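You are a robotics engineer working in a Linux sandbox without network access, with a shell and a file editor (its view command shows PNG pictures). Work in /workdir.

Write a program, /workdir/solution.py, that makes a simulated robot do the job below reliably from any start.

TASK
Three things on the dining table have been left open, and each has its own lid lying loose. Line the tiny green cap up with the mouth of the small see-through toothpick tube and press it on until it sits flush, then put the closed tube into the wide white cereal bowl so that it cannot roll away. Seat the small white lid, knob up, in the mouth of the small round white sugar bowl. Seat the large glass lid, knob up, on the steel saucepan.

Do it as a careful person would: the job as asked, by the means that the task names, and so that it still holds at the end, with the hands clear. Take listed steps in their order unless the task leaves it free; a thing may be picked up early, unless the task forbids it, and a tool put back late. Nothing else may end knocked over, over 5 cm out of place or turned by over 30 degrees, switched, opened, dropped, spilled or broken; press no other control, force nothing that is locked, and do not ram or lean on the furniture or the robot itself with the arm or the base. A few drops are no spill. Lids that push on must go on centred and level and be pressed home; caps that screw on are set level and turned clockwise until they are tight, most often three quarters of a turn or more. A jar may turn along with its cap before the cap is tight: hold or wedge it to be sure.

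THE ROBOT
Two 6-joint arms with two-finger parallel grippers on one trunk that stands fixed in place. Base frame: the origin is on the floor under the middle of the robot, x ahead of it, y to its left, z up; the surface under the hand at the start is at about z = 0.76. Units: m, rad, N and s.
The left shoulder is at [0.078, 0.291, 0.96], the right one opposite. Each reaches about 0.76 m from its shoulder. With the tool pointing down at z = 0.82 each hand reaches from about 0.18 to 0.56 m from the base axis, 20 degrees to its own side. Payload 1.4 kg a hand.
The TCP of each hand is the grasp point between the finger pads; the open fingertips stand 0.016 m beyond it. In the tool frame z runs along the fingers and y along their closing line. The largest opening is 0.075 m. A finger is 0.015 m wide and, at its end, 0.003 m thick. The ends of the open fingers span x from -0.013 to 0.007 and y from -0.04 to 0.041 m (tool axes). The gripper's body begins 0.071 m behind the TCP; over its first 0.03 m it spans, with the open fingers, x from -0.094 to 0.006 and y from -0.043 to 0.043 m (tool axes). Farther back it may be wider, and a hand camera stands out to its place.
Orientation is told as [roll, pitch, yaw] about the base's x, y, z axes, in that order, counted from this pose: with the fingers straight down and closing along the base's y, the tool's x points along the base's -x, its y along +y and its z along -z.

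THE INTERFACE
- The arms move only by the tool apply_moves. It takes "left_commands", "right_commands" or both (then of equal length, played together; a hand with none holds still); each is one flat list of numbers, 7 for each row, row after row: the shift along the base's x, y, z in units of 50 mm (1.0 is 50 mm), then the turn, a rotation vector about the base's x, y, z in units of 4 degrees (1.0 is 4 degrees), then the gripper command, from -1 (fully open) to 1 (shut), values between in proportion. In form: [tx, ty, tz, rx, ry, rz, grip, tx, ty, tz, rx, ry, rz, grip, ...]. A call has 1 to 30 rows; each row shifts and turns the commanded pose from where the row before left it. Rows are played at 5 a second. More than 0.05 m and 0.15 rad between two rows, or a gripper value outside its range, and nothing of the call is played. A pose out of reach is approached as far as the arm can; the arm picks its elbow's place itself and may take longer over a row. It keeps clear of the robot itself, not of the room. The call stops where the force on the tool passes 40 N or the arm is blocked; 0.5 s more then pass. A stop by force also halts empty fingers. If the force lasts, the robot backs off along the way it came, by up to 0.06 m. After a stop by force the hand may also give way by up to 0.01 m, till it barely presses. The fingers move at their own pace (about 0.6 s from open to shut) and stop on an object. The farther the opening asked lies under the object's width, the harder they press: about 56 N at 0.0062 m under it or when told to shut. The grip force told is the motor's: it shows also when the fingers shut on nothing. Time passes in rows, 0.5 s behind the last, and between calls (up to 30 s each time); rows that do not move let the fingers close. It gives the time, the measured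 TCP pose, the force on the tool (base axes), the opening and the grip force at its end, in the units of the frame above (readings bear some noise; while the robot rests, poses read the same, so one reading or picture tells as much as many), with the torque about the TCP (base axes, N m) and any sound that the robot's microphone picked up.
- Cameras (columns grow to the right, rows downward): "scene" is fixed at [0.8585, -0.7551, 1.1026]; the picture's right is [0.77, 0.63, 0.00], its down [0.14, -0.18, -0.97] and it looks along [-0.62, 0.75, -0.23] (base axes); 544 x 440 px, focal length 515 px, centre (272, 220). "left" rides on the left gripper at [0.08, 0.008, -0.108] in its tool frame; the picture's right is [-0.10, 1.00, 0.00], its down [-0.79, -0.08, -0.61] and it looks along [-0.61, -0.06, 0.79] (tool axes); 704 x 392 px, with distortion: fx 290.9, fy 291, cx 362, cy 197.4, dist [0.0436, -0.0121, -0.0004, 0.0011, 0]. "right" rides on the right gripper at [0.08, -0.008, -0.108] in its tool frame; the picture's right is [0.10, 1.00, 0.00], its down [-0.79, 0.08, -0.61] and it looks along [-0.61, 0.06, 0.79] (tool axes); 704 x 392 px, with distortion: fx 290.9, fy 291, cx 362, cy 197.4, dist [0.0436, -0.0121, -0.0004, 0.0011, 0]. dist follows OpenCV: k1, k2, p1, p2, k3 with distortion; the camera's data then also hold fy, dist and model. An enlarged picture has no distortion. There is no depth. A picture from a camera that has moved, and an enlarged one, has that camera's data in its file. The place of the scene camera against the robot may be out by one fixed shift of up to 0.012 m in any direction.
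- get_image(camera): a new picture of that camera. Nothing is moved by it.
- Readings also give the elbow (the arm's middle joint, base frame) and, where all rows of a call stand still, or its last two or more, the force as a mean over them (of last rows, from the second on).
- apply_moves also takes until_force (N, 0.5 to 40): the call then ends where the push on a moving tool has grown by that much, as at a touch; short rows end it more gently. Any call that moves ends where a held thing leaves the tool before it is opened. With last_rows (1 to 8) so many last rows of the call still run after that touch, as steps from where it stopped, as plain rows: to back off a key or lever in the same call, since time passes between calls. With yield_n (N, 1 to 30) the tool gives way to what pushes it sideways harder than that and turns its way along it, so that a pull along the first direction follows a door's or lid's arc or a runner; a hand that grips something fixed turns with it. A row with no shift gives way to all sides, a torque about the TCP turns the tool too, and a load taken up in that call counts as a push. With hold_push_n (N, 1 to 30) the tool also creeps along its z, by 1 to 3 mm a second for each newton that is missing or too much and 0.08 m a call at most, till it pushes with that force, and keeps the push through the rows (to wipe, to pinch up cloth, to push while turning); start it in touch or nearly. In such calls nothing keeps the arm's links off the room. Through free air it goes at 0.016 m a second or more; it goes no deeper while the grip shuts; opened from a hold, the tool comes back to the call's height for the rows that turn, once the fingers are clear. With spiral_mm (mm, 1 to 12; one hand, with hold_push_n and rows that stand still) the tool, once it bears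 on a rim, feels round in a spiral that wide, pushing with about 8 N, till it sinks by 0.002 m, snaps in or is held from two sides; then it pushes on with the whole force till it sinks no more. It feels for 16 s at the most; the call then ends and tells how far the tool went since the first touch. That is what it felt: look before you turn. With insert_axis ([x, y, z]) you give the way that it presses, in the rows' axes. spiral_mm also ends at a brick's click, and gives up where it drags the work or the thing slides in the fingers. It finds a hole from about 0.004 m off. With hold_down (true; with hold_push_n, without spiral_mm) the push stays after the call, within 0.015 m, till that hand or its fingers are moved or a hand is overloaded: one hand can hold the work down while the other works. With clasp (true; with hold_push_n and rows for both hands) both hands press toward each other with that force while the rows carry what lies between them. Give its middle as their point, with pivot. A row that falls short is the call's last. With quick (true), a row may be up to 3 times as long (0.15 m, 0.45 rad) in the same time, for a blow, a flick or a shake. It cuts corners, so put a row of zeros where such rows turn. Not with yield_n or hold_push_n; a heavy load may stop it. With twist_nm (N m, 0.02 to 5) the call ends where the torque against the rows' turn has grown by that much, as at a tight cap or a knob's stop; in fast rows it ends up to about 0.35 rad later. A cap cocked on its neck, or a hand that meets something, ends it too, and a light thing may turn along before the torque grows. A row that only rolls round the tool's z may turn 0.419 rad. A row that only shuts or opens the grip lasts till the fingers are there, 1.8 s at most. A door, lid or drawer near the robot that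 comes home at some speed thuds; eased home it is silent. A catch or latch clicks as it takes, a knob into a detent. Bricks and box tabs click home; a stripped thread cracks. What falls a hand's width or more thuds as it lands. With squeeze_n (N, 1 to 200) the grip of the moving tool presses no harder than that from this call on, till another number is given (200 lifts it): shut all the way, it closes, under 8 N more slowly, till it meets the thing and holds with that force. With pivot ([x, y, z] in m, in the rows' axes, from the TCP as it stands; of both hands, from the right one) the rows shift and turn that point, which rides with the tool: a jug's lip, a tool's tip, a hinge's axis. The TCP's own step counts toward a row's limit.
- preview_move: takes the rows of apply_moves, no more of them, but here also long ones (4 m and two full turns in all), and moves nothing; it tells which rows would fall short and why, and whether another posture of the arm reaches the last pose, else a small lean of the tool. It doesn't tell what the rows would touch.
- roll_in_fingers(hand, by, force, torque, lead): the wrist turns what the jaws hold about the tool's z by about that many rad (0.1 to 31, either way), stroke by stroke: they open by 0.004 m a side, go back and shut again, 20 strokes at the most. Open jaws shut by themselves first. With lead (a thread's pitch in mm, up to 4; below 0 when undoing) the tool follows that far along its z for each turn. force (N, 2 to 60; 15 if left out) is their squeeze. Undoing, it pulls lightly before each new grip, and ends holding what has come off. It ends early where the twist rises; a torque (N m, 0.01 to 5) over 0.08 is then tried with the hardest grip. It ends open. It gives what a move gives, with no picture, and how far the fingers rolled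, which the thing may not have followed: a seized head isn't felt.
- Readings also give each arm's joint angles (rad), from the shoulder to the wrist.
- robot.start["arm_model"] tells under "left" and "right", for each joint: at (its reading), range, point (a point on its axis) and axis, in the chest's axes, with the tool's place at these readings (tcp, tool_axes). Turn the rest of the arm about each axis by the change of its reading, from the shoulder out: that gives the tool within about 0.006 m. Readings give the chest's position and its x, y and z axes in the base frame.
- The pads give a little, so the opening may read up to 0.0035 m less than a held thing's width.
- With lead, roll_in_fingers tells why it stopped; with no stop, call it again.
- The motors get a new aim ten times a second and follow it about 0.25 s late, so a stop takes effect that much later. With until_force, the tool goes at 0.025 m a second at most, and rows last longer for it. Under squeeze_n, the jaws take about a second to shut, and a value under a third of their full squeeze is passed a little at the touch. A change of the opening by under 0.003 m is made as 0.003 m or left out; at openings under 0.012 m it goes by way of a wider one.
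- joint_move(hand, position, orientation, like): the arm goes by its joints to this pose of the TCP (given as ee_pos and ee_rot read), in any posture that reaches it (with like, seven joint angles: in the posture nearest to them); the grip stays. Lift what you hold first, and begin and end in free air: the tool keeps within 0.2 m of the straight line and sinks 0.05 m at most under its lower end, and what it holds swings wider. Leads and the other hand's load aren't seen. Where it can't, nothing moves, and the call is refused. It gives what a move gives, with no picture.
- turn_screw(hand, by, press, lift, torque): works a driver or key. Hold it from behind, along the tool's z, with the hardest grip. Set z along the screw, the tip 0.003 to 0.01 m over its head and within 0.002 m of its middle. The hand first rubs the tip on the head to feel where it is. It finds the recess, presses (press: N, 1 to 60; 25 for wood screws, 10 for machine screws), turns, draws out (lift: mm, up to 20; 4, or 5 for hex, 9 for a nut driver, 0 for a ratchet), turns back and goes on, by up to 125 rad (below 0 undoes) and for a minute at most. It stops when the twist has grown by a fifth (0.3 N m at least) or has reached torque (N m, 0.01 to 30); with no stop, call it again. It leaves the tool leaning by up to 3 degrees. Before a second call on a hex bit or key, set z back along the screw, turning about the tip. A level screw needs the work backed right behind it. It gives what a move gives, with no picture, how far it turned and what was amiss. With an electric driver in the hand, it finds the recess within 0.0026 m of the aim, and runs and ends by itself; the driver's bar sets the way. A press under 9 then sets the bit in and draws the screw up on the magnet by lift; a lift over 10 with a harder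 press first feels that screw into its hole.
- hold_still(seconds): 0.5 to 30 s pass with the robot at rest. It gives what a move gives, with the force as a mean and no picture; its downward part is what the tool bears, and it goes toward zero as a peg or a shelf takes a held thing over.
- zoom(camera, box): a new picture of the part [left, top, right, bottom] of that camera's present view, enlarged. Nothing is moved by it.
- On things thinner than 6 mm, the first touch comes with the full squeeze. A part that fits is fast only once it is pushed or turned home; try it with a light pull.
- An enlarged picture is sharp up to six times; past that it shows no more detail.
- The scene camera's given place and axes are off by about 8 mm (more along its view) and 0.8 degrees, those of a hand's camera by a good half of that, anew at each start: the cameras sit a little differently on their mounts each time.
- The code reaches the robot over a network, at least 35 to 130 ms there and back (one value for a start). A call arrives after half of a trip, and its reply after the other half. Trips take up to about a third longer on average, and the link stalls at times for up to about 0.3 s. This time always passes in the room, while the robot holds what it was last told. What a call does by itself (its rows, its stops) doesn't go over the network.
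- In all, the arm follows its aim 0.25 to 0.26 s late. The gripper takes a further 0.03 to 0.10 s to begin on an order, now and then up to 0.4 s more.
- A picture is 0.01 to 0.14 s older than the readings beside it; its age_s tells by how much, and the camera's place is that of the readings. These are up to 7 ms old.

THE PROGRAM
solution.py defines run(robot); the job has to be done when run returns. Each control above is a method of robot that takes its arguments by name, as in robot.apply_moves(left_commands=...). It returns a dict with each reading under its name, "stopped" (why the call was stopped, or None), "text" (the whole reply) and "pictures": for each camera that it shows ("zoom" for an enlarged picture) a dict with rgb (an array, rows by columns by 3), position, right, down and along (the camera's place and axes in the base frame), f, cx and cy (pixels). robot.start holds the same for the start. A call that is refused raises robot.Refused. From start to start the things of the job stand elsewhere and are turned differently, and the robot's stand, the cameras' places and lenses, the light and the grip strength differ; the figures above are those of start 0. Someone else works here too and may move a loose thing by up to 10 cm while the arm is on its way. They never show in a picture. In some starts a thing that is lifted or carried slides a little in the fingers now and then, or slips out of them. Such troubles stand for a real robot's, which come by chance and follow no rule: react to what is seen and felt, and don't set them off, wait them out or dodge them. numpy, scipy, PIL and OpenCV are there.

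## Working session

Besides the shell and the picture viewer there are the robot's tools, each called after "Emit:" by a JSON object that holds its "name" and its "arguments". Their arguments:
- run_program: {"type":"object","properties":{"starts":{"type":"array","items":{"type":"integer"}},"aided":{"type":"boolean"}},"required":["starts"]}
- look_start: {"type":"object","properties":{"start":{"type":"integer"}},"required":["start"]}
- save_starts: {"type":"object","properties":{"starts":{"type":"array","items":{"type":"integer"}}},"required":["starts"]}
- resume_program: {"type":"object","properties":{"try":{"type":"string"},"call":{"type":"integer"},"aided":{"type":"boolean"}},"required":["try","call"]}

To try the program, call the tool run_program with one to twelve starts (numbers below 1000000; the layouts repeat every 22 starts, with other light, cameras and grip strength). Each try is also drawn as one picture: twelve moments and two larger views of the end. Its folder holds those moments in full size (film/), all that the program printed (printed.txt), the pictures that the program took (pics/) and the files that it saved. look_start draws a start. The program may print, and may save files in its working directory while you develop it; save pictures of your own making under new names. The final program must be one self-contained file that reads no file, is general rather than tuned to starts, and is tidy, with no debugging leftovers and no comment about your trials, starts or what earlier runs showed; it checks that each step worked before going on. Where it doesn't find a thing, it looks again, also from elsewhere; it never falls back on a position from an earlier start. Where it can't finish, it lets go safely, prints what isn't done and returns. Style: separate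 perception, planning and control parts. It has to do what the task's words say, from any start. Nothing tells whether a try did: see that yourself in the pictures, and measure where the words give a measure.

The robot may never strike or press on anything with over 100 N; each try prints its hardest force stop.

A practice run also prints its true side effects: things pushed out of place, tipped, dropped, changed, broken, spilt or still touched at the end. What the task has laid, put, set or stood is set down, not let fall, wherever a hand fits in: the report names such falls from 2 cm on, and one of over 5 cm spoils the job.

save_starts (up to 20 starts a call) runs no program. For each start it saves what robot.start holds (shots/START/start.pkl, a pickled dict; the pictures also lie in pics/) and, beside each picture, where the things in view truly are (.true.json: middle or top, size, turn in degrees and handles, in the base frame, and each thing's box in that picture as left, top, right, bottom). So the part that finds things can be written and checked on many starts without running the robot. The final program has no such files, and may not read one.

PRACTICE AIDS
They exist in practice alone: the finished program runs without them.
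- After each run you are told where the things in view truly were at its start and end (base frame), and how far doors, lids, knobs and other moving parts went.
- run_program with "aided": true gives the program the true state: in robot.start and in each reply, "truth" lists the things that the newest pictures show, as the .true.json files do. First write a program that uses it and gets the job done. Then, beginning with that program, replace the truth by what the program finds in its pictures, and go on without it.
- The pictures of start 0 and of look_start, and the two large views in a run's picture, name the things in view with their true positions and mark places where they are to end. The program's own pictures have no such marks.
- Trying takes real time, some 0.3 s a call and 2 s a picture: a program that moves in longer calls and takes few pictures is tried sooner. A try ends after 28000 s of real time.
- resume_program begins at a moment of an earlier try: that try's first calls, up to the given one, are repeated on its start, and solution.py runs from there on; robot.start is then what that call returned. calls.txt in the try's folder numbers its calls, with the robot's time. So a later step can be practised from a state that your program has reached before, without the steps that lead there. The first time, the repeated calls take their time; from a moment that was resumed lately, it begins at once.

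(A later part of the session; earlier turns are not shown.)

```bash
cd /workdir && ls -la . src exp && cat mk.sh && cat src/a_geo.py src/b_models.py
```

```text
.:
total 256
drwxr-xr-x  9 agent agent   4096 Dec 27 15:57 .
drwxr-xr-x 22 root  root    4096 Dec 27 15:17 ..
-rw-r--r--  1 agent agent 165697 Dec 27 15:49 camerr.pkl
-rw-r--r--  1 agent agent    650 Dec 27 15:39 cat.py
-rw-r--r--  1 agent agent   5372 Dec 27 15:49 dev.py
drwxr-xr-x  2 agent agent   4096 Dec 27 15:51 exp
-rwxr-xr-x  1 agent agent     44 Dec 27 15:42 mk.sh
-rw-r--r--  1 agent agent    444 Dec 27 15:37 mont.py
drwxr-xr-x  2 agent agent   4096 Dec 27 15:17 pics
drwxr-xr-x  8 agent agent   4096 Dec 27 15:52 runs
drwxr-xr-x 42 agent agent   4096 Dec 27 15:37 shots
-rw-r--r--  1 agent agent   7348 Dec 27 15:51 solution.py
drwxr-xr-x  2 agent agent   4096 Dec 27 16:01 src
drwxr-xr-x  3 agent agent   4096 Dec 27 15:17 start0
-rw-r--r--  1 agent agent    930 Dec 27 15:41 t1.py
-rw-r--r--  1 agent agent   3375 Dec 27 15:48 t2.py
-rw-r--r--  1 agent agent   1179 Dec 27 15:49 t3.py
-rw-r--r--  1 agent agent   2147 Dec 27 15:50 t4.py
-rw-r--r--  1 agent agent   2468 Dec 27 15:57 t5.py
-rw-r--r--  1 agent agent    419 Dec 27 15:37 tab.py
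drwxr-xr-x  2 agent agent   4096 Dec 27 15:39 v

exp:
total 20
drwxr-xr-x 2 agent agent 4096 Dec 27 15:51 .
drwxr-xr-x 9 agent agent 4096 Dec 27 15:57 ..
-rw-r--r-- 1 agent agent 2068 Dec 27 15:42 base0.py
-rw-r--r-- 1 agent agent 1053 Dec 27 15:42 e1.py
-rw-r--r-- 1 agent agent 1804 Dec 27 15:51 e2.py

src:
total 64
drwxr-xr-x 2 agent agent  4096 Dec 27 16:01 .
drwxr-xr-x 9 agent agent  4096 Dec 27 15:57 ..
-rw-r--r-- 1 agent agent  2876 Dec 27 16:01 a_geo.py
-rw-r--r-- 1 agent agent 10797 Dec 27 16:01 b_models.py
-rw-r--r-- 1 agent agent 12296 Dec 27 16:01 c_vision.py
-rw-r--r-- 1 agent agent  8468 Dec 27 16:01 d_world.py
-rw-r--r-- 1 agent agent  3476 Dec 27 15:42 geo.py
-rw-r--r-- 1 agent agent  7658 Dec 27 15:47 vis0.py
#!/bin/bash
cat "$@" > /workdir/solution.py
"""Cap the toothpick tube and lay it in the cereal bowl, then lid the sugar bowl and the saucepan.

Parts: geometry, models, perception, planning, control, and the job itself.
"""
import itertools
from collections import namedtuple

import cv2
import numpy as np
from scipy.spatial import ConvexHull
from scipy.spatial.transform import Rotation

# ---------------------------------------------------------------------------------------------------------------------
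# Geometry
# ---------------------------------------------------------------------------------------------------------------------

MM = 0.001
DEG = np.pi / 180
UP = np.array([0.0, 0.0, 1.0])
TOOL_DOWN = np.diag([-1.0, 1.0, -1.0])


def unit(v):
    v = np.asarray(v, float)
    return v / np.maximum(np.linalg.norm(v, axis=-1, keepdims=True), 1e-12)


def angle_between(a, b):
    return np.arccos(np.clip(unit(a) @ unit(b), -1, 1))


def heading_of(v):
    return np.arctan2(v[1], v[0])


def level_direction(heading):
    return np.array([np.cos(heading), np.sin(heading), 0.0])


def rotation(vector):
    return cv2.Rodrigues(np.array(vector, float))[0]


def rotvec(matrix):
    return Rotation.from_matrix(matrix).as_rotvec()


def turn_onto(a, b):
    """The shortest rotation that takes direction a to direction b."""
    return rotation(unit(np.cross(a, b)) * angle_between(a, b))


def pose(R, p):
    T = np.eye(4)
    T[:3, :3], T[:3, 3] = R, p
    return T


def inverse(T):
    return pose(T[:3, :3].T, -T[:3, :3].T @ T[:3, 3])


def apply(T, points):
    return np.asarray(points, float) @ T[:3, :3].T + T[:3, 3]


def shifted(T, shift):
    return pose(T[:3, :3], T[:3, 3] + shift)


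def turned(T, R, about):
    return pose(R, about - R @ about) @ T


def twist_pose(twist):
    return pose(rotation(twist[3:]), twist[:3])


def pose_twist(T):
    return np.r_[T[:3, 3], rotvec(T[:3, :3])]


def difference(goal, T):
    """Shift and rotation vector, in base axes, that lead from T to goal."""
    return np.r_[goal[:3, 3] - T[:3, 3], rotvec(goal[:3, :3] @ T[:3, :3].T)]


def advanced(T, step):
    return pose(rotation(step[3:]) @ T[:3, :3], T[:3, 3] + step[:3])


def adjoint(T):
    """Maps a twist in the frame T to the same twist in the outer frame."""
    A = np.zeros((6, 6))
    A[:3, :3] = A[3:, 3:] = T[:3, :3]
    A[:3, 3:] = np.cross(T[:3, 3], T[:3, :3].T).T
    return A


def along_axis(position, axis=UP):
    """A pose at `position` whose z runs along `axis`."""
    z = unit(axis)
    x = unit(np.cross([0, 1, 0] if abs(z[1]) < 0.9 else [1, 0, 0], z))
    return pose(np.column_stack([x, np.cross(z, x), z]), position)


def tool_axes(heading, tilt, spin=0.0):
    """A tool that leans by `tilt` from straight down toward `heading`, turned by `spin` about its fingers."""
    return rotation([0, 0, heading]) @ rotation([0, -tilt, 0]) @ rotation([0, 0, spin]) @ TOOL_DOWN


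# ---------------------------------------------------------------------------------------------------------------------
# Models of the things and of the robot
# ---------------------------------------------------------------------------------------------------------------------

TABLE = 0.76
LINE = "line"


class Shape:
    """A solid of revolution about z, from its half section (r, z in mm, counter-clockwise from the foot's middle).
    Corners marked LINE show from every side; the others show only in the outline."""

    GRID = 0.5 * MM

    def __init__(self, section):
        self.rz = np.array([corner[:2] for corner in section], float) * MM
        self.lines = np.array([len(corner) > 2 for corner in section])
        self.radius, self.height = self.rz.max(axis=0)
        self.size = np.hypot(self.radius, self.height / 2)
        self.middle = np.array([0, 0, self.height / 2])
        self.step = np.diff(self.rz, axis=0)
        self.normal = unit(self.step[:, ::-1] * [1, -1])
        self.border = 0.04
        cells = np.ceil(np.array([self.height + 2 * self.border, self.radius + self.border]) / self.GRID).astype(int)
        free = np.ones(cells, np.uint8)
        cv2.fillPoly(free, [np.round((self.rz + [0, self.border]) / self.GRID * 16).astype(np.int32)], 0, shift=4)
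        self.gaps = cv2.distanceTransform(free, cv2.DIST_L2, 5) * self.GRID

    def gap(self, points):
        """Distance of points (in the shape's frame) from the solid: 0 inside, and at most about `border`."""
        column = np.hypot(points[..., 0], points[..., 1]) / self.GRID + 0.5
        row = (points[..., 2] + self.border) / self.GRID + 0.5
        rows, columns = self.gaps.shape
        return self.gaps[np.clip(row, 0, rows - 1).astype(int), np.minimum(column, columns - 1).astype(int)]

    def hides(self, points, eye, margin=0.0):
        """Which points have the solid between them and the eye (all in the shape's frame)."""
        rays = unit(eye - points)
        nearest = ((self.middle - points) * rays).sum(1)
        reach = np.clip(nearest[:, None] + np.linspace(-self.size, self.size, 90), MM, None)
        return (self.gap(points[:, None] + reach[..., None] * rays[:, None]) <= margin).any(axis=1)

    def surface(self, spacing=0.012):
        """Points spread over the solid's corners."""
        rings = [(r, z, np.linspace(0, 2 * np.pi, int(2 * np.pi * r / spacing) + 1, endpoint=False)) for r, z in self.rz]
        return np.vstack([np.column_stack([r * np.cos(a), r * np.sin(a), np.full(len(a), z)]) for r, z, a in rings])

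    def contour(self, eye, count):
        """Points and tangents of the lines seen from `eye`, about `count` to the widest ring (in the shape's frame)."""
        spacing = 2 * np.pi * self.radius / count
        level = ((self.normal * self.rz[:-1]).sum(1) - self.normal[:, 1] * eye[2]) / (np.hypot(eye[0], eye[1]) + 1e-9)
        parts = []
        for i in range(1, len(self.rz) - 1):
            n = max(8, int(2 * np.pi * self.rz[i, 0] / spacing))
            theta = (np.arange(n) + 0.5) * 2 * np.pi / n
            before, after = (self.normal[k, 0] * np.cos(theta) > level[k] for k in (i - 1, i))
            convex = self.step[i - 1, 0] * self.step[i, 1] > self.step[i - 1, 1] * self.step[i, 0]
            theta = theta[before | after if self.lines[i] else (before != after) & convex]
            parts.append(np.column_stack([np.full(len(theta), i), theta, np.zeros(len(theta))]))
        for i in np.nonzero(np.abs(level) < np.abs(self.normal[:, 0]))[0]:
            n = int(round(np.linalg.norm(self.step[i]) / spacing))
            for theta in np.arccos(level[i] / self.normal[i, 0]) * np.array([1, -1]):
                parts.append(np.column_stack([i + (np.arange(n) + 0.5) / max(n, 1), np.full(n, theta), np.ones(n)]))
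        place, theta, flank = np.vstack(parts).T
        i, flank, theta = place.astype(int), flank[:, None] > 0, theta + heading_of(eye)
        out = np.column_stack([np.cos(theta), np.sin(theta), np.zeros(len(theta))])

        def spatial(rz):
            return rz[:, :1] * out + rz[:, 1:] * UP

        points = spatial(self.rz[i] + (place - i)[:, None] * self.step[i])
        tangents = np.where(flank, unit(spatial(self.step[i])), np.cross(UP, out))
        outward = spatial(np.where(flank, self.normal[i], unit(self.normal[i] + self.normal[i - 1])))
        seen = ~self.hides(points + 3 * self.GRID * outward, eye)
        return points[seen], tangents[seen]


SHAPES = {
    "glass lid": Shape([(0, 0), (79.3, 0), (79.5, 8.7), (89.7, 8.7), (90, 10.3), (89.5, 12, LINE), (81.8, 14.7, LINE),
                        (61, 23.1), (35.4, 30), (11.9, 32.8, LINE), (9.3, 43.5), (16.7, 45.4), (20, 49.4), (20.5, 53.4),
                        (18.6, 57.3), (10, 58.1), (0, 58)]),
    "saucepan": Shape([(0, 0), (79, 0), (84.2, 3.7), (84.6, 12.4), (84.4, 84.3), (88.8, 88.1), (89, 89.5),
                       (88.7, 90.2, LINE), (83.4, 85.3, LINE), (82.5, 8.2), (76, 4), (0, 4)]),
    "cereal bowl": Shape([(0, 0), (33.5, 0), (33.8, 6.2), (45.2, 13.5), (57.5, 25), (67.5, 40.8), (73, 56.8),
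                          (74.4, 66.2), (73.7, 68.1), (72.6, 68.2), (71.5, 67), (69.6, 57), (63.7, 42), (53.7, 27.2),
                          (41.8, 16.2), (25, 8), (0, 7.3)]),
    "sugar bowl": Shape([(0, 0), (28.7, 0), (29.9, 2.9), (31, 6.5), (37.8, 15), (43, 24.8), (44.5, 33.6), (42.4, 44.3),
                         (38.1, 56.5), (37.7, 59), (39, 61.5), (38.6, 63.8), (37.1, 65), (35.5, 64.6), (34.5, 62.4),
                         (34.8, 57.2), (40.9, 34.2), (27.9, 10.1), (0, 8.1)]),
    "sugar lid": Shape([(0, 0), (33, 0), (33.2, 7.1), (38.6, 7.1), (39, 8.7), (38.1, 10.1), (29.9, 14.1), (19.9, 17.9),
                        (7.9, 20.6), (5.2, 23.3), (5.3, 26.1), (8.9, 27.8), (9.8, 30.9), (8.6, 34.2), (5.4, 35.9),
                        (0, 36.1)]),
    "cap": Shape([(0, 0), (11.1, 0, LINE), (11.1, 17.2), (10.5, 17.8, LINE), (0, 17.8)]),
    "tube": Shape([(0, 0), (10.3, 0, LINE), (10.4, 15.2), (10.65, 15.3, LINE), (10.65, 32, LINE), (10.4, 32.1),
                   (10.4, 34.7), (8.5, 34.7), (8.5, 50, LINE), (0, 50)]),
}


class Gripper:
    """The hand's parts as convex hulls in the tool frame."""

    # Levels of a finger: z, its near and far edge in x, and its thickness (mm).
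    FINGER = [(16, 5.5, -2, 3), (0, 6, -11, 5), (-20, 6, -23, 11), (-38, 6, -39, 19), (-54, 6, -64, 24),
              (-71, 6, -94, 24)]
    BLOCKS = [((-94, 6), (-45, 45), (-101, -71)), ((-78, -10), (-36, 36), (-205, -101)),
              ((-10, 98), (-24, 24), (-126, -94))]
    TIP = np.array([5.4, 1.8, 16.0]) * MM

    @classmethod
    def fingers(cls, opening):
        return [np.array([[x * MM, side * (opening / 2 + y * MM), z * MM]
                          for z, near, far, thickness in levels for x in (near, far) for y in (0, thickness)])
                for side in (1, -1) for levels in zip(cls.FINGER, cls.FINGER[1:])]

    @classmethod
    def hulls(cls, opening):
        return cls.fingers(opening) + [np.array(list(itertools.product(*block))) * MM for block in cls.BLOCKS]

    @classmethod
    def surface(cls, opening):
        """Points along the edges of all parts."""
        points = np.vstack([a + np.linspace(0, 1, 5)[:, None] * (b - a)
                            for hull in cls.hulls(opening) for a, b in itertools.combinations(hull, 2)])
        return points[np.unique(np.round(points / 0.005), axis=0, return_index=True)[1]]


class Kinematics:
    """One arm's joints, with the link sizes read from the robot's own arm model."""

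    MOVING = [0, 1, 3, 4, 5, 6]

    def __init__(self, model, chest):
        self.points = np.array(model["point"])[self.MOVING] + chest
        self.axes = unit(np.array(model["axis"])[self.MOVING])
        self.home = np.array(model["at"])[self.MOVING]
        self.limits = np.array(model["range"])[self.MOVING]
        base, shoulder, elbow, pitch, swing, _ = self.points
        self.base, self.height = base[:2], shoulder[2]
        self.offset = np.linalg.norm(shoulder[:2] - self.base)
        self.signs = np.sign(self.axes[[0, 5], 2] * [1, -np.array(model["tool_axes"])[2, 2]])
        self.upper, self.fore = np.linalg.norm(elbow - shoulder), np.linalg.norm(pitch - elbow)
        self.crank = self.home[2] - angle_between(elbow - shoulder, pitch - elbow)
        wrist = swing + self.axes[4] * ((pitch - swing) @ self.axes[4])
        self.link = np.linalg.norm(wrist - pitch)
        self.wrist = np.array(model["tool_axes"]) @ (wrist - model["tcp"] - chest)

    def chain(self, q):
        """The hand's motion from the model's posture to the joint angles q, and each joint's twist there."""
        motion, twists = np.eye(4), []
        for point, axis, angle in zip(self.points, self.axes, q - self.home):
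            point, axis = apply(motion, point), motion[:3, :3] @ axis
            twists.append(np.r_[np.cross(point, axis), axis])
            motion = turned(motion, rotation(axis * angle), point)
        return motion, np.array(twists).T

    def joints(self, T):
        """Joint angles for tool poses (one or a stack), and how much farther the arm could stretch (m)."""
        x, y, z, position = (T[..., :3, k] for k in range(4))
        wrist = position + T[..., :3, :3] @ self.wrist
        radial = wrist[..., :2] - self.base
        out = unit(radial)
        pitch = np.arctan2((z[..., :2] * out).sum(-1), z[..., 2]) % (2 * np.pi)
        swing = np.arcsin(np.clip(z[..., 1] * out[..., 0] - z[..., 0] * out[..., 1], -1, 1))
        normal = np.concatenate([-np.cos(pitch)[..., None] * out, np.sin(pitch)[..., None]], axis=-1)
        roll = np.arctan2((y * normal).sum(-1), -(x * normal).sum(-1))
        r = np.linalg.norm(radial, axis=-1) - self.offset - self.link * np.sin(pitch)
        h = wrist[..., 2] - self.height - self.link * np.cos(pitch)
        span = np.hypot(r, h)
        bend = np.arccos(np.clip((span ** 2 - self.upper ** 2 - self.fore ** 2) / (2 * self.upper * self.fore), -1, 1))
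        shoulder = np.arctan2(r, h) - np.arctan2(self.fore * np.sin(bend), self.upper + self.fore * np.cos(bend))
        elbow = bend + self.crank
        q = [np.arctan2(out[..., 1], out[..., 0]) * self.signs[0], shoulder, elbow, pitch - shoulder - elbow,
             np.pi / 2 - swing * self.signs[0], -roll * self.signs[1]]
        return np.stack(q, axis=-1), self.upper + self.fore - span

    def margin(self, T, offsets):
        """How far (rad) the nearest joint is from its stop or the elbow from full stretch; negative out of reach."""
        q, spare = self.joints(T)
        q = q - offsets
        room = np.minimum(q - self.limits[:, 0], self.limits[:, 1] - q).min(axis=-1) - 0.08
        return np.minimum(room, q[..., 2] - self.crank - 0.2) + 10 * np.minimum(spare, 0)
```

```bash
cd /workdir && cat src/c_vision.py src/d_world.py
```

```text
# ---------------------------------------------------------------------------------------------------------------------
# Perception: pictures and contour fits
# ---------------------------------------------------------------------------------------------------------------------

Fit = namedtuple("Fit", "pose information pull quality coverage")


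def camera_pose(picture):
    u, _, vt = np.linalg.svd(np.column_stack([picture["right"], picture["down"], picture["along"]]))
    return pose(u @ vt, picture["position"])


def convex_hides(hull, points, eye, margin):
    """Which points have the convex hull, grown by `margin`, between them and the eye."""
    planes = ConvexHull(hull).equations
    start = points @ planes[:, :3].T + planes[:, 3] - margin
    rate = (eye - points) @ planes[:, :3].T
    crossing = -start / np.where(np.abs(rate) < 1e-12, 1e-12, rate)
    enters = np.where(rate < 0, crossing, 0).max(axis=1)
    leaves = np.where(rate >= 0, crossing, 1).min(axis=1)
    return np.maximum(enters, 0) < np.minimum(leaves, 1)


class View:
    """One picture, freed of distortion, with its camera's pose and whatever may stand in the way."""

    def __init__(self, picture):
        rgb = np.ascontiguousarray(picture["rgb"], np.uint8)
        self.f = np.array([picture["f"], picture.get("fy", picture["f"])], float)
        self.centre = np.array([picture["cx"], picture["cy"]], float) - 0.5
        self.valid = np.ones(rgb.shape[:2], np.uint8)
        if picture.get("dist") is not None:
            K = np.array([[self.f[0], 0, self.centre[0]], [0, self.f[1], self.centre[1]], [0, 0, 1]])
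            maps = cv2.initUndistortRectifyMap(K, np.array(picture["dist"], float), None, K, rgb.shape[1::-1], cv2.CV_32FC1)
            rgb = cv2.remap(rgb, *maps, cv2.INTER_CUBIC, borderMode=cv2.BORDER_REPLICATE)
            self.valid = cv2.remap(self.valid, *maps, cv2.INTER_NEAREST)
        self.valid = cv2.erode(self.valid, np.ones((5, 5)), borderValue=0)
        self.free = self.valid.copy()
        self.pose = camera_pose(picture)
        self.lab = cv2.GaussianBlur(cv2.cvtColor(rgb.astype(np.float32) / 255, cv2.COLOR_RGB2Lab), (0, 0), 0.7)
        self.gx, self.gy = (cv2.Sobel(self.lab, -1, *order, scale=0.25) for order in ((1, 0), (0, 1)))
        self.faint = np.clip(2.2 * np.median(np.linalg.norm(self.gx, axis=2)), 1.5, 4.0)
        self.hulls, self.solids, self.fields = [], [], {}

    @property
    def eye(self):
        return self.pose[:3, 3]

    def depth(self, points):
        return (np.asarray(points) - self.eye) @ self.pose[:3, 2]

    def project(self, points):
        local = (np.asarray(points, float) - self.eye) @ self.pose[:3, :3]
        return np.clip(local[..., :2] / np.maximum(local[..., 2:], 1e-4) * self.f + self.centre, -9000, 9000)

    def rays(self, pixels):
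        xy = (np.asarray(pixels, float) - self.centre) / self.f
        return unit(np.concatenate([xy, np.ones_like(xy[..., :1])], axis=-1) @ self.pose[:3, :3].T)

    def on_level(self, pixels, z):
        rays = self.rays(pixels)
        return self.eye + rays * (z - self.eye[2]) / np.minimum(rays[..., 2:], -1e-3)

    def sample(self, image, pixels, method=cv2.INTER_LINEAR):
        flat = pixels.astype(np.float32).reshape(len(pixels), -1, 2)
        return cv2.remap(image, flat, None, method).reshape(pixels.shape[:-1] + image.shape[2:])

    def shows(self, pixels):
        """Which pixels lie in the picture and off the camera's own hand."""
        return self.sample(self.free, pixels, cv2.INTER_NEAREST) > 0

    def mask(self, hulls, grow):
        """Leaves out the pixels that show these hulls."""
        covered = np.zeros_like(self.valid)
        for hull in hulls:
            cv2.fillConvexPoly(covered, cv2.convexHull(np.round(self.project(hull)).astype(np.int32)), 1)
        self.free = self.valid & (cv2.distanceTransform(1 - covered, cv2.DIST_L2, 3) > grow)

    def hidden(self, points):
        hidden = ~self.shows(self.project(points))
        for hull in self.hulls:
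            hidden |= convex_hides(hull, points, self.eye, 1.5 * MM)
        for shape, T in self.solids:
            hidden |= shape.hides(apply(inverse(T), points), apply(inverse(T), self.eye))
        return hidden

    def contour(self, shape, T, count=None):
        across = shape.radius * self.f[0] / max(self.depth(apply(T, shape.middle)), 0.03)
        points, tangents = shape.contour(apply(inverse(T), self.eye), count or int(np.clip(1.5 * across, 20, 140)))
        return apply(T, points), tangents @ T[:3, :3].T

    def normals(self, points, tangents):
        return unit(self.project(points + 1e-4 * tangents) - self.project(points))[:, ::-1] * [1, -1]

    def edge_field(self, blur):
        """Edge directions as doubled-angle vectors, blurred: lines add up and texture cancels."""
        if blur not in self.fields:
            xx, yy, xy = ((a * b).sum(2) for a, b in ((self.gx, self.gx), (self.gy, self.gy), (self.gx, self.gy)))
            weight = self.free / (xx + yy + (2 * self.faint) ** 2)
            field = np.dstack([(xx - yy) * weight, 2 * xy * weight]).astype(np.float32)
            field -= cv2.GaussianBlur(field, (0, 0), 4 * blur) * 0.5
            self.fields[blur] = cv2.GaussianBlur(field, (0, 0), blur)
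        return self.fields[blur]

    def edge_offsets(self, pixels, normals, spread):
        """How far (px) along each normal the best edge lies, and how clear it is (0 to 1)."""
        steps = np.arange(-int(2.5 * spread) - 2, int(2.5 * spread) + 3)
        line = pixels[:, None] + steps[None, :, None] * normals[:, None]
        tangents = normals[:, ::-1] * [1, -1]
        gx, gy = (sum(self.sample(g, line + side * tangents[:, None]) for side in (-1.5, 0, 1.5)) / 3
                  for g in (self.gx, self.gy))
        slope = np.linalg.norm(gx * normals[:, None, :1] + gy * normals[:, None, 1:], axis=2)
        aligned = slope ** 2 / ((gx ** 2 + gy ** 2).sum(2) + 1e-6) * self.shows(line)
        before, peak, after = slope[:, :-2], slope[:, 1:-1], slope[:, 2:]
        offset = steps[1:-1] + np.clip(0.5 * (after - before) / np.maximum(2 * peak - before - after, 1e-6), -0.5, 0.5)
        clear = ((peak > before) & (peak >= after)) * aligned[:, 1:-1] ** 3 * peak ** 2 / (peak ** 2 + self.faint ** 2)
        best = np.argmax(clear * (peak + 1) ** 0.2 * np.exp(-0.5 * (offset / spread) ** 2), axis=1)
        rows = np.arange(len(pixels))
        return offset[rows, best], clear[rows, best]


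def fit_contour(view, shape, start, prior, covariance, spread):
    """Draws the shape's contour from `start` onto the picture's edges, held by the prior pose and its covariance."""
    T, stiffness = start, np.linalg.inv(covariance)
    finest = np.clip(view.f[0] / 900, 1.0, 1.6)
    for spread in list(np.geomspace(max(spread, 2 * finest), 1.3 * finest, 6)) + [1.3 * finest]:
        points, tangents = view.contour(shape, T)
        seen = ~view.hidden(points) if len(points) else np.zeros(0, bool)
        if seen.sum() < 12:
            return None
        points, normals = points[seen], view.normals(points[seen], tangents[seen])
        pixels = view.project(points)
        offset, clear = view.edge_offsets(pixels, normals, spread)
        gain = np.stack([((view.project(points + 1e-5 * e) - pixels) * normals).sum(1) for e in T[:3, :3].T], 1) / 1e-5
        J = np.hstack([gain, np.cross(apply(inverse(T), points), gain)])
        home, step = pose_twist(inverse(T) @ prior), np.zeros(6)
        for _ in range(3):
            weight = clear / (1 + ((offset - J @ step) / (0.6 * spread)) ** 2) ** 2
            weight *= min(1.0, 40 / len(points)) / (0.5 * spread) ** 2
            information = (J.T * weight) @ J
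            step = np.linalg.solve(information + stiffness, (J.T * weight) @ offset + stiffness @ home)
        T = T @ twist_pose(step)
    residual = offset - J @ step
    quality = np.mean(clear * np.exp(-0.5 * (residual / (1.2 * finest)) ** 2))
    return Fit(T, information, (J.T * weight) @ residual, quality, seen.mean())


def search_contour(view, shape, orientations, region, place, scales, keep):
    """The likeliest poses of the shape with its middle in the pixel region (left, top, right, bottom), each with the
    precision it was sought to. `place` turns pixels into the points where the middle would be."""
    tile, found = 48 * max(1.0, view.f[0] / 400), []
    columns, rows = (np.linspace(a, b, int((b - a) / tile) + 2) for a, b in (region[::2], region[1::2]))
    for (left, right), (top, bottom) in itertools.product(zip(columns, columns[1:]), zip(rows, rows[1:])):
        centre = place(np.array([left + right, top + bottom]) / 2)
        if not 0.05 < view.depth(centre) < 1.0:
            continue
        across = shape.size * view.f[0] / view.depth(centre)
        blur = min((1.5, 2.5, 4.0, 6.0), key=lambda b: abs(b - 0.04 * across))
        grid = np.stack(np.meshgrid(np.arange(left, right, 1.3 * blur), np.arange(top, bottom, 1.3 * blur)), -1).reshape(-1, 2)
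        middles = view.eye + np.vstack([(place(grid) - view.eye) * scale for scale in scales])
        for R in orientations:
            points, tangents = view.contour(shape, pose(R, centre - R @ shape.middle), 36)
            if not len(points):
                continue
            x, y = view.normals(points, tangents).T
            pixels = view.project(points - centre + middles[:, None])
            field = view.sample(view.edge_field(blur), pixels)
            seen = np.maximum(view.shows(pixels).sum(1), 0.6 * len(points))
            score = (field[..., 0] * (x * x - y * y) + field[..., 1] * 2 * x * y).sum(1) / seen * blur ** 0.7
            best = score.argmax()
            found.append((score[best], pose(R, middles[best] - R @ shape.middle), blur))
    chosen = []
    for _, T, blur in sorted(found, key=lambda entry: -entry[0]):
        if len(chosen) < keep and all(np.linalg.norm(apply(T, shape.middle) - apply(other, shape.middle)) > 0.3 * shape.size
                                      or angle_between(T[:3, 2], other[:3, 2]) > 12 * DEG for other, _ in chosen):
            chosen.append((T, blur))
    return chosen


def colour_spots(view, contrast, least, area):
    """Table points of the blobs, strongest first, that exceed their surroundings by `least` in the `contrast` picture
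    and cover about `area` square metres."""
    background = cv2.medianBlur(np.clip(contrast * 2 + 128, 0, 255).astype(np.uint8), 61) / 2.0 - 64
    excess = cv2.GaussianBlur(contrast - background, (0, 0), 1.2) * view.free
    spots = []
    for level in least * np.array([1.0, 1.5, 2.2]):
        count, labels, stats, centroids = cv2.connectedComponentsWithStats((excess > level).astype(np.uint8))
        for k in range(1, count):
            point = view.on_level(centroids[k], TABLE + 0.011)
            covered = stats[k, cv2.CC_STAT_AREA] * view.depth(point) ** 3 / np.linalg.norm(point - view.eye) / view.f[0] ** 2
            if 0.2 * area < covered < 3.5 * area and all(np.linalg.norm(point - p) > 0.025 for _, p in spots):
                spots.append((excess[labels == k].mean() * min(1.0, covered / area) ** 0.5, point))
    return [point for _, point in sorted(spots, key=lambda spot: -spot[0])]


def finger_tip(lightness, guess):
    """The pixel of the dark finger's end near `guess`, or None where the background is too dark to tell."""
    left, top = np.round(guess - [34, 36]).astype(int)
    patch = cv2.resize(lightness[top:top + 80, left:left + 68], None, fx=4, fy=4, interpolation=cv2.INTER_CUBIC)
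    finger = np.percentile(patch[-40:], 15)
    level = (np.median(patch[:100]) + finger) / 2
    for _ in range(2):
        labels = cv2.connectedComponents((patch < level).astype(np.uint8))[1]
        foot = labels[-1][labels[-1] > 0]
        if not len(foot):
            return None
        rows, columns = np.nonzero(labels == np.bincount(foot).argmax())
        end, across = rows.min(), columns[rows < rows.min() + 8]
        if end < 20 or np.ptp(across) > 32:
            return None
        behind = np.median(patch[end - 18:end - 8, across.min():across.max() + 1])
        if behind < finger + 15:
            return None
        level = (behind + finger) / 2
    return np.array([left + (across.mean() + 0.5) / 4 - 0.5, top + end / 4 - 0.5])


# ---------------------------------------------------------------------------------------------------------------------
# Perception: one Kalman filter for where the hands, their cameras and the things truly are
# ---------------------------------------------------------------------------------------------------------------------

def variances(shift, turn):
    return np.diag(np.r_[np.broadcast_to(shift, 3), np.broadcast_to(turn, 3)] ** 2)


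class Hand:
    """A hand's readings and what is known of their errors: joint offsets, passing play, and the camera's mount."""

    def __init__(self, side, start, index):
        self.side = side
        self.kinematics = Kinematics(start["arm_model"][side], np.array(start["chest position"]))
        self.offsets, self.play = np.zeros(6), np.zeros(6)
        self.offset_index, self.play_index, self.mount_index = (slice(index + k, index + k + 6) for k in (0, 6, 12))
        self.read(start)
        self.given_mount = inverse(self.reading) @ camera_pose(start["pictures"][side])
        self.mount = self.given_mount.copy()

    def read(self, reply):
        turn = Rotation.from_euler("xyz", reply[self.side + "_ee_rot"]).as_matrix()
        self.reading = pose(turn @ TOOL_DOWN, reply[self.side + "_ee_pos"])
        self.opening = reply[self.side + "_opening"]

    def true_pose(self, reading):
        q = self.kinematics.joints(reading)[0]
        return advanced(self.kinematics.chain(q + self.offsets)[0] @ inverse(self.kinematics.chain(q)[0]) @ reading, self.play)

    def reading_for(self, goal):
        reading = goal
        for _ in range(3):
            reading = advanced(reading, difference(goal, self.true_pose(reading)))
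        return reading

    @property
    def pose(self):
        return self.true_pose(self.reading)

    @property
    def camera(self):
        return self.pose @ self.mount

    def margin(self, poses):
        """Joint margins (rad) at true tool poses, one or a stack, with the offsets allowed for."""
        return self.kinematics.margin(poses, self.offsets)


class Thing:
    """A thing of the job: its pose in the base frame, or in the tool frame while a hand holds it."""

    def __init__(self, name, index):
        self.name, self.shape, self.index = name, SHAPES[name], slice(index, index + 6)
        self.holder, self.local = None, None

    @property
    def known(self):
        return self.local is not None

    @property
    def pose(self):
        return self.holder.pose @ self.local if self.holder else self.local

    @property
    def middle(self):
        return apply(self.pose, self.shape.middle)

    @property
    def axis(self):
        return self.pose[:3, 2]


class World:
    PLAY = variances(1.5 * MM, 0.25 * DEG)

    def __init__(self, start):
        self.hands = {side: Hand(side, start, 18 * k) for k, side in enumerate(("left", "right"))}
        self.things = {name: Thing(name, 36 + 6 * k) for k, name in enumerate(SHAPES)}
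        self.P = np.eye(36 + 6 * len(self.things))
        for hand in self.hands.values():
            self._reset(hand.offset_index, np.diag(np.array([0.7, 1.4, 1.4, 2.8, 0.9, 2.2]) * DEG) ** 2)
            self._reset(hand.play_index, self.PLAY)
            self._reset(hand.mount_index, variances(3.5 * MM, 0.4 * DEG))

    def _reset(self, index, covariance):
        self.P[index, :] = self.P[:, index] = 0
        self.P[index, index] = covariance

    def note_readings(self, reply):
        """Takes new readings; the farther a hand has moved, the less is known of its play."""
        for hand in self.hands.values():
            before = hand.reading
            hand.read(reply)
            step = difference(hand.reading, before)
            way = np.linalg.norm(step[:3]) + 0.15 * np.linalg.norm(step[3:])
            if way > 0.6 * MM:
                kept = 0.93 * np.exp(-way / 0.15)
                hand.play *= kept
                self.P[hand.play_index, :] *= kept
                self.P[:, hand.play_index] *= kept
                self.P[hand.play_index, hand.play_index] += (1 - kept ** 2) * self.PLAY
                self.P[hand.offset_index, hand.offset_index] += np.eye(6) * (0.12 * DEG) ** 2 * way

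    def spread(self, thing, T, shift, turn, axes=np.eye(3)):
        """The covariance, in the thing's own frame, of errors about its middle that are given along `axes`."""
        A = adjoint(inverse(T) @ pose(axes, apply(T, thing.shape.middle)))
        return A @ variances(shift, turn) @ A.T

    def place(self, thing, T, shift, turn, holder=None):
        """Puts a thing at the base pose T, with these standard errors along the base's axes (the tool's, if held)."""
        thing.holder, thing.local = holder, inverse(holder.pose) @ T if holder else T
        self._reset(thing.index, self.spread(thing, T, shift, turn, holder.pose[:3, :3] if holder else np.eye(3)))

    def loosen(self, thing, shift, turn):
        axes = thing.holder.pose[:3, :3] if thing.holder else np.eye(3)
        self.P[thing.index, thing.index] += self.spread(thing, thing.pose, shift, turn, axes)

    def forget(self, thing):
        thing.holder = thing.local = None

    def _hand_jacobian(self, hand):
        J = np.zeros((6, len(self.P)))
        J[:, hand.offset_index] = hand.kinematics.chain(hand.kinematics.joints(hand.reading)[0] + hand.offsets)[1]
        J[:, hand.play_index] = adjoint(pose(np.eye(3), hand.pose[:3, 3]))
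        return J

    def _jacobian(self, hand, thing):
        """How the state moves the thing, in its own frame, against the hand's camera."""
        J = -self._hand_jacobian(hand)
        J[:, hand.mount_index] = -adjoint(hand.camera)
        if thing.holder:
            J += self._hand_jacobian(thing.holder)
        J = adjoint(inverse(thing.pose)) @ J
        J[:, thing.index] = np.eye(6)
        return J

    def uncertainty(self, hand, thing):
        """Covariance of the thing's pose as the hand's camera sees it."""
        J = self._jacobian(hand, thing)
        return J @ self.P @ J.T + variances(0.3 * MM, 0.2 * DEG)

    def _correct(self, change):
        for hand in self.hands.values():
            hand.offsets += change[hand.offset_index]
            hand.play += change[hand.play_index]
            hand.mount = hand.mount @ twist_pose(change[hand.mount_index])
        for thing in self.things.values():
            if thing.known:
                thing.local = thing.local @ twist_pose(change[thing.index])

    def observe(self, hand, thing, view, fit):
        """Takes in a contour fit, allowing for the errors of the thing's model."""
        seen = inverse(view.pose) @ fit.pose
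        distance = view.depth(apply(fit.pose, thing.shape.middle))
        floor = self.spread(thing, fit.pose, [0.2 * MM, 0.2 * MM, 0.006 * distance], 0.4 * DEG, view.pose[:3, :3])
        temper = np.linalg.inv(np.eye(6) + fit.information @ floor)
        information, pull = temper @ fit.information, temper @ fit.pull
        total = np.zeros(len(self.P))
        for _ in range(3):
            J = self._jacobian(hand, thing)
            target = inverse(thing.pose) @ hand.camera @ seen
            error = np.r_[target[:3, 3], rotvec(turn_onto(UP, target[:3, 2]))]
            gain = self.P @ J.T @ np.linalg.inv(np.eye(6) + information @ J @ self.P @ J.T)
            change = gain @ (information @ (error + J @ total) + pull) - total
            self._correct(change)
            total += change
        self.P -= gain @ information @ J @ self.P
        self.P = (self.P + self.P.T) / 2

    def observe_tips(self, hand, view, pixels):
        """Takes in where the ends of the open fingers show, which ties the camera to the tool."""
        tips = np.array([(Gripper.TIP + [0, hand.opening / 2, 0]) * [1, side, 1] for side in (-1, 1)])

        def projected(twist):
            local = apply(inverse(hand.mount @ twist_pose(twist)), tips)
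            return (local[:, :2] / local[:, 2:] * view.f + view.centre).ravel()

        total = np.zeros(len(self.P))
        for _ in range(3):
            J = np.zeros((4, len(self.P)))
            J[:, hand.mount_index] = np.array([projected(1e-5 * e) - projected(np.zeros(6)) for e in np.eye(6)]).T / 1e-5
            gain = self.P @ J.T @ np.linalg.inv(J @ self.P @ J.T + 0.4 ** 2 * np.eye(4))
            change = gain @ (np.ravel(pixels) - projected(np.zeros(6)) + J @ total) - total
            self._correct(change)
            total += change
        self.P -= gain @ J @ self.P
```

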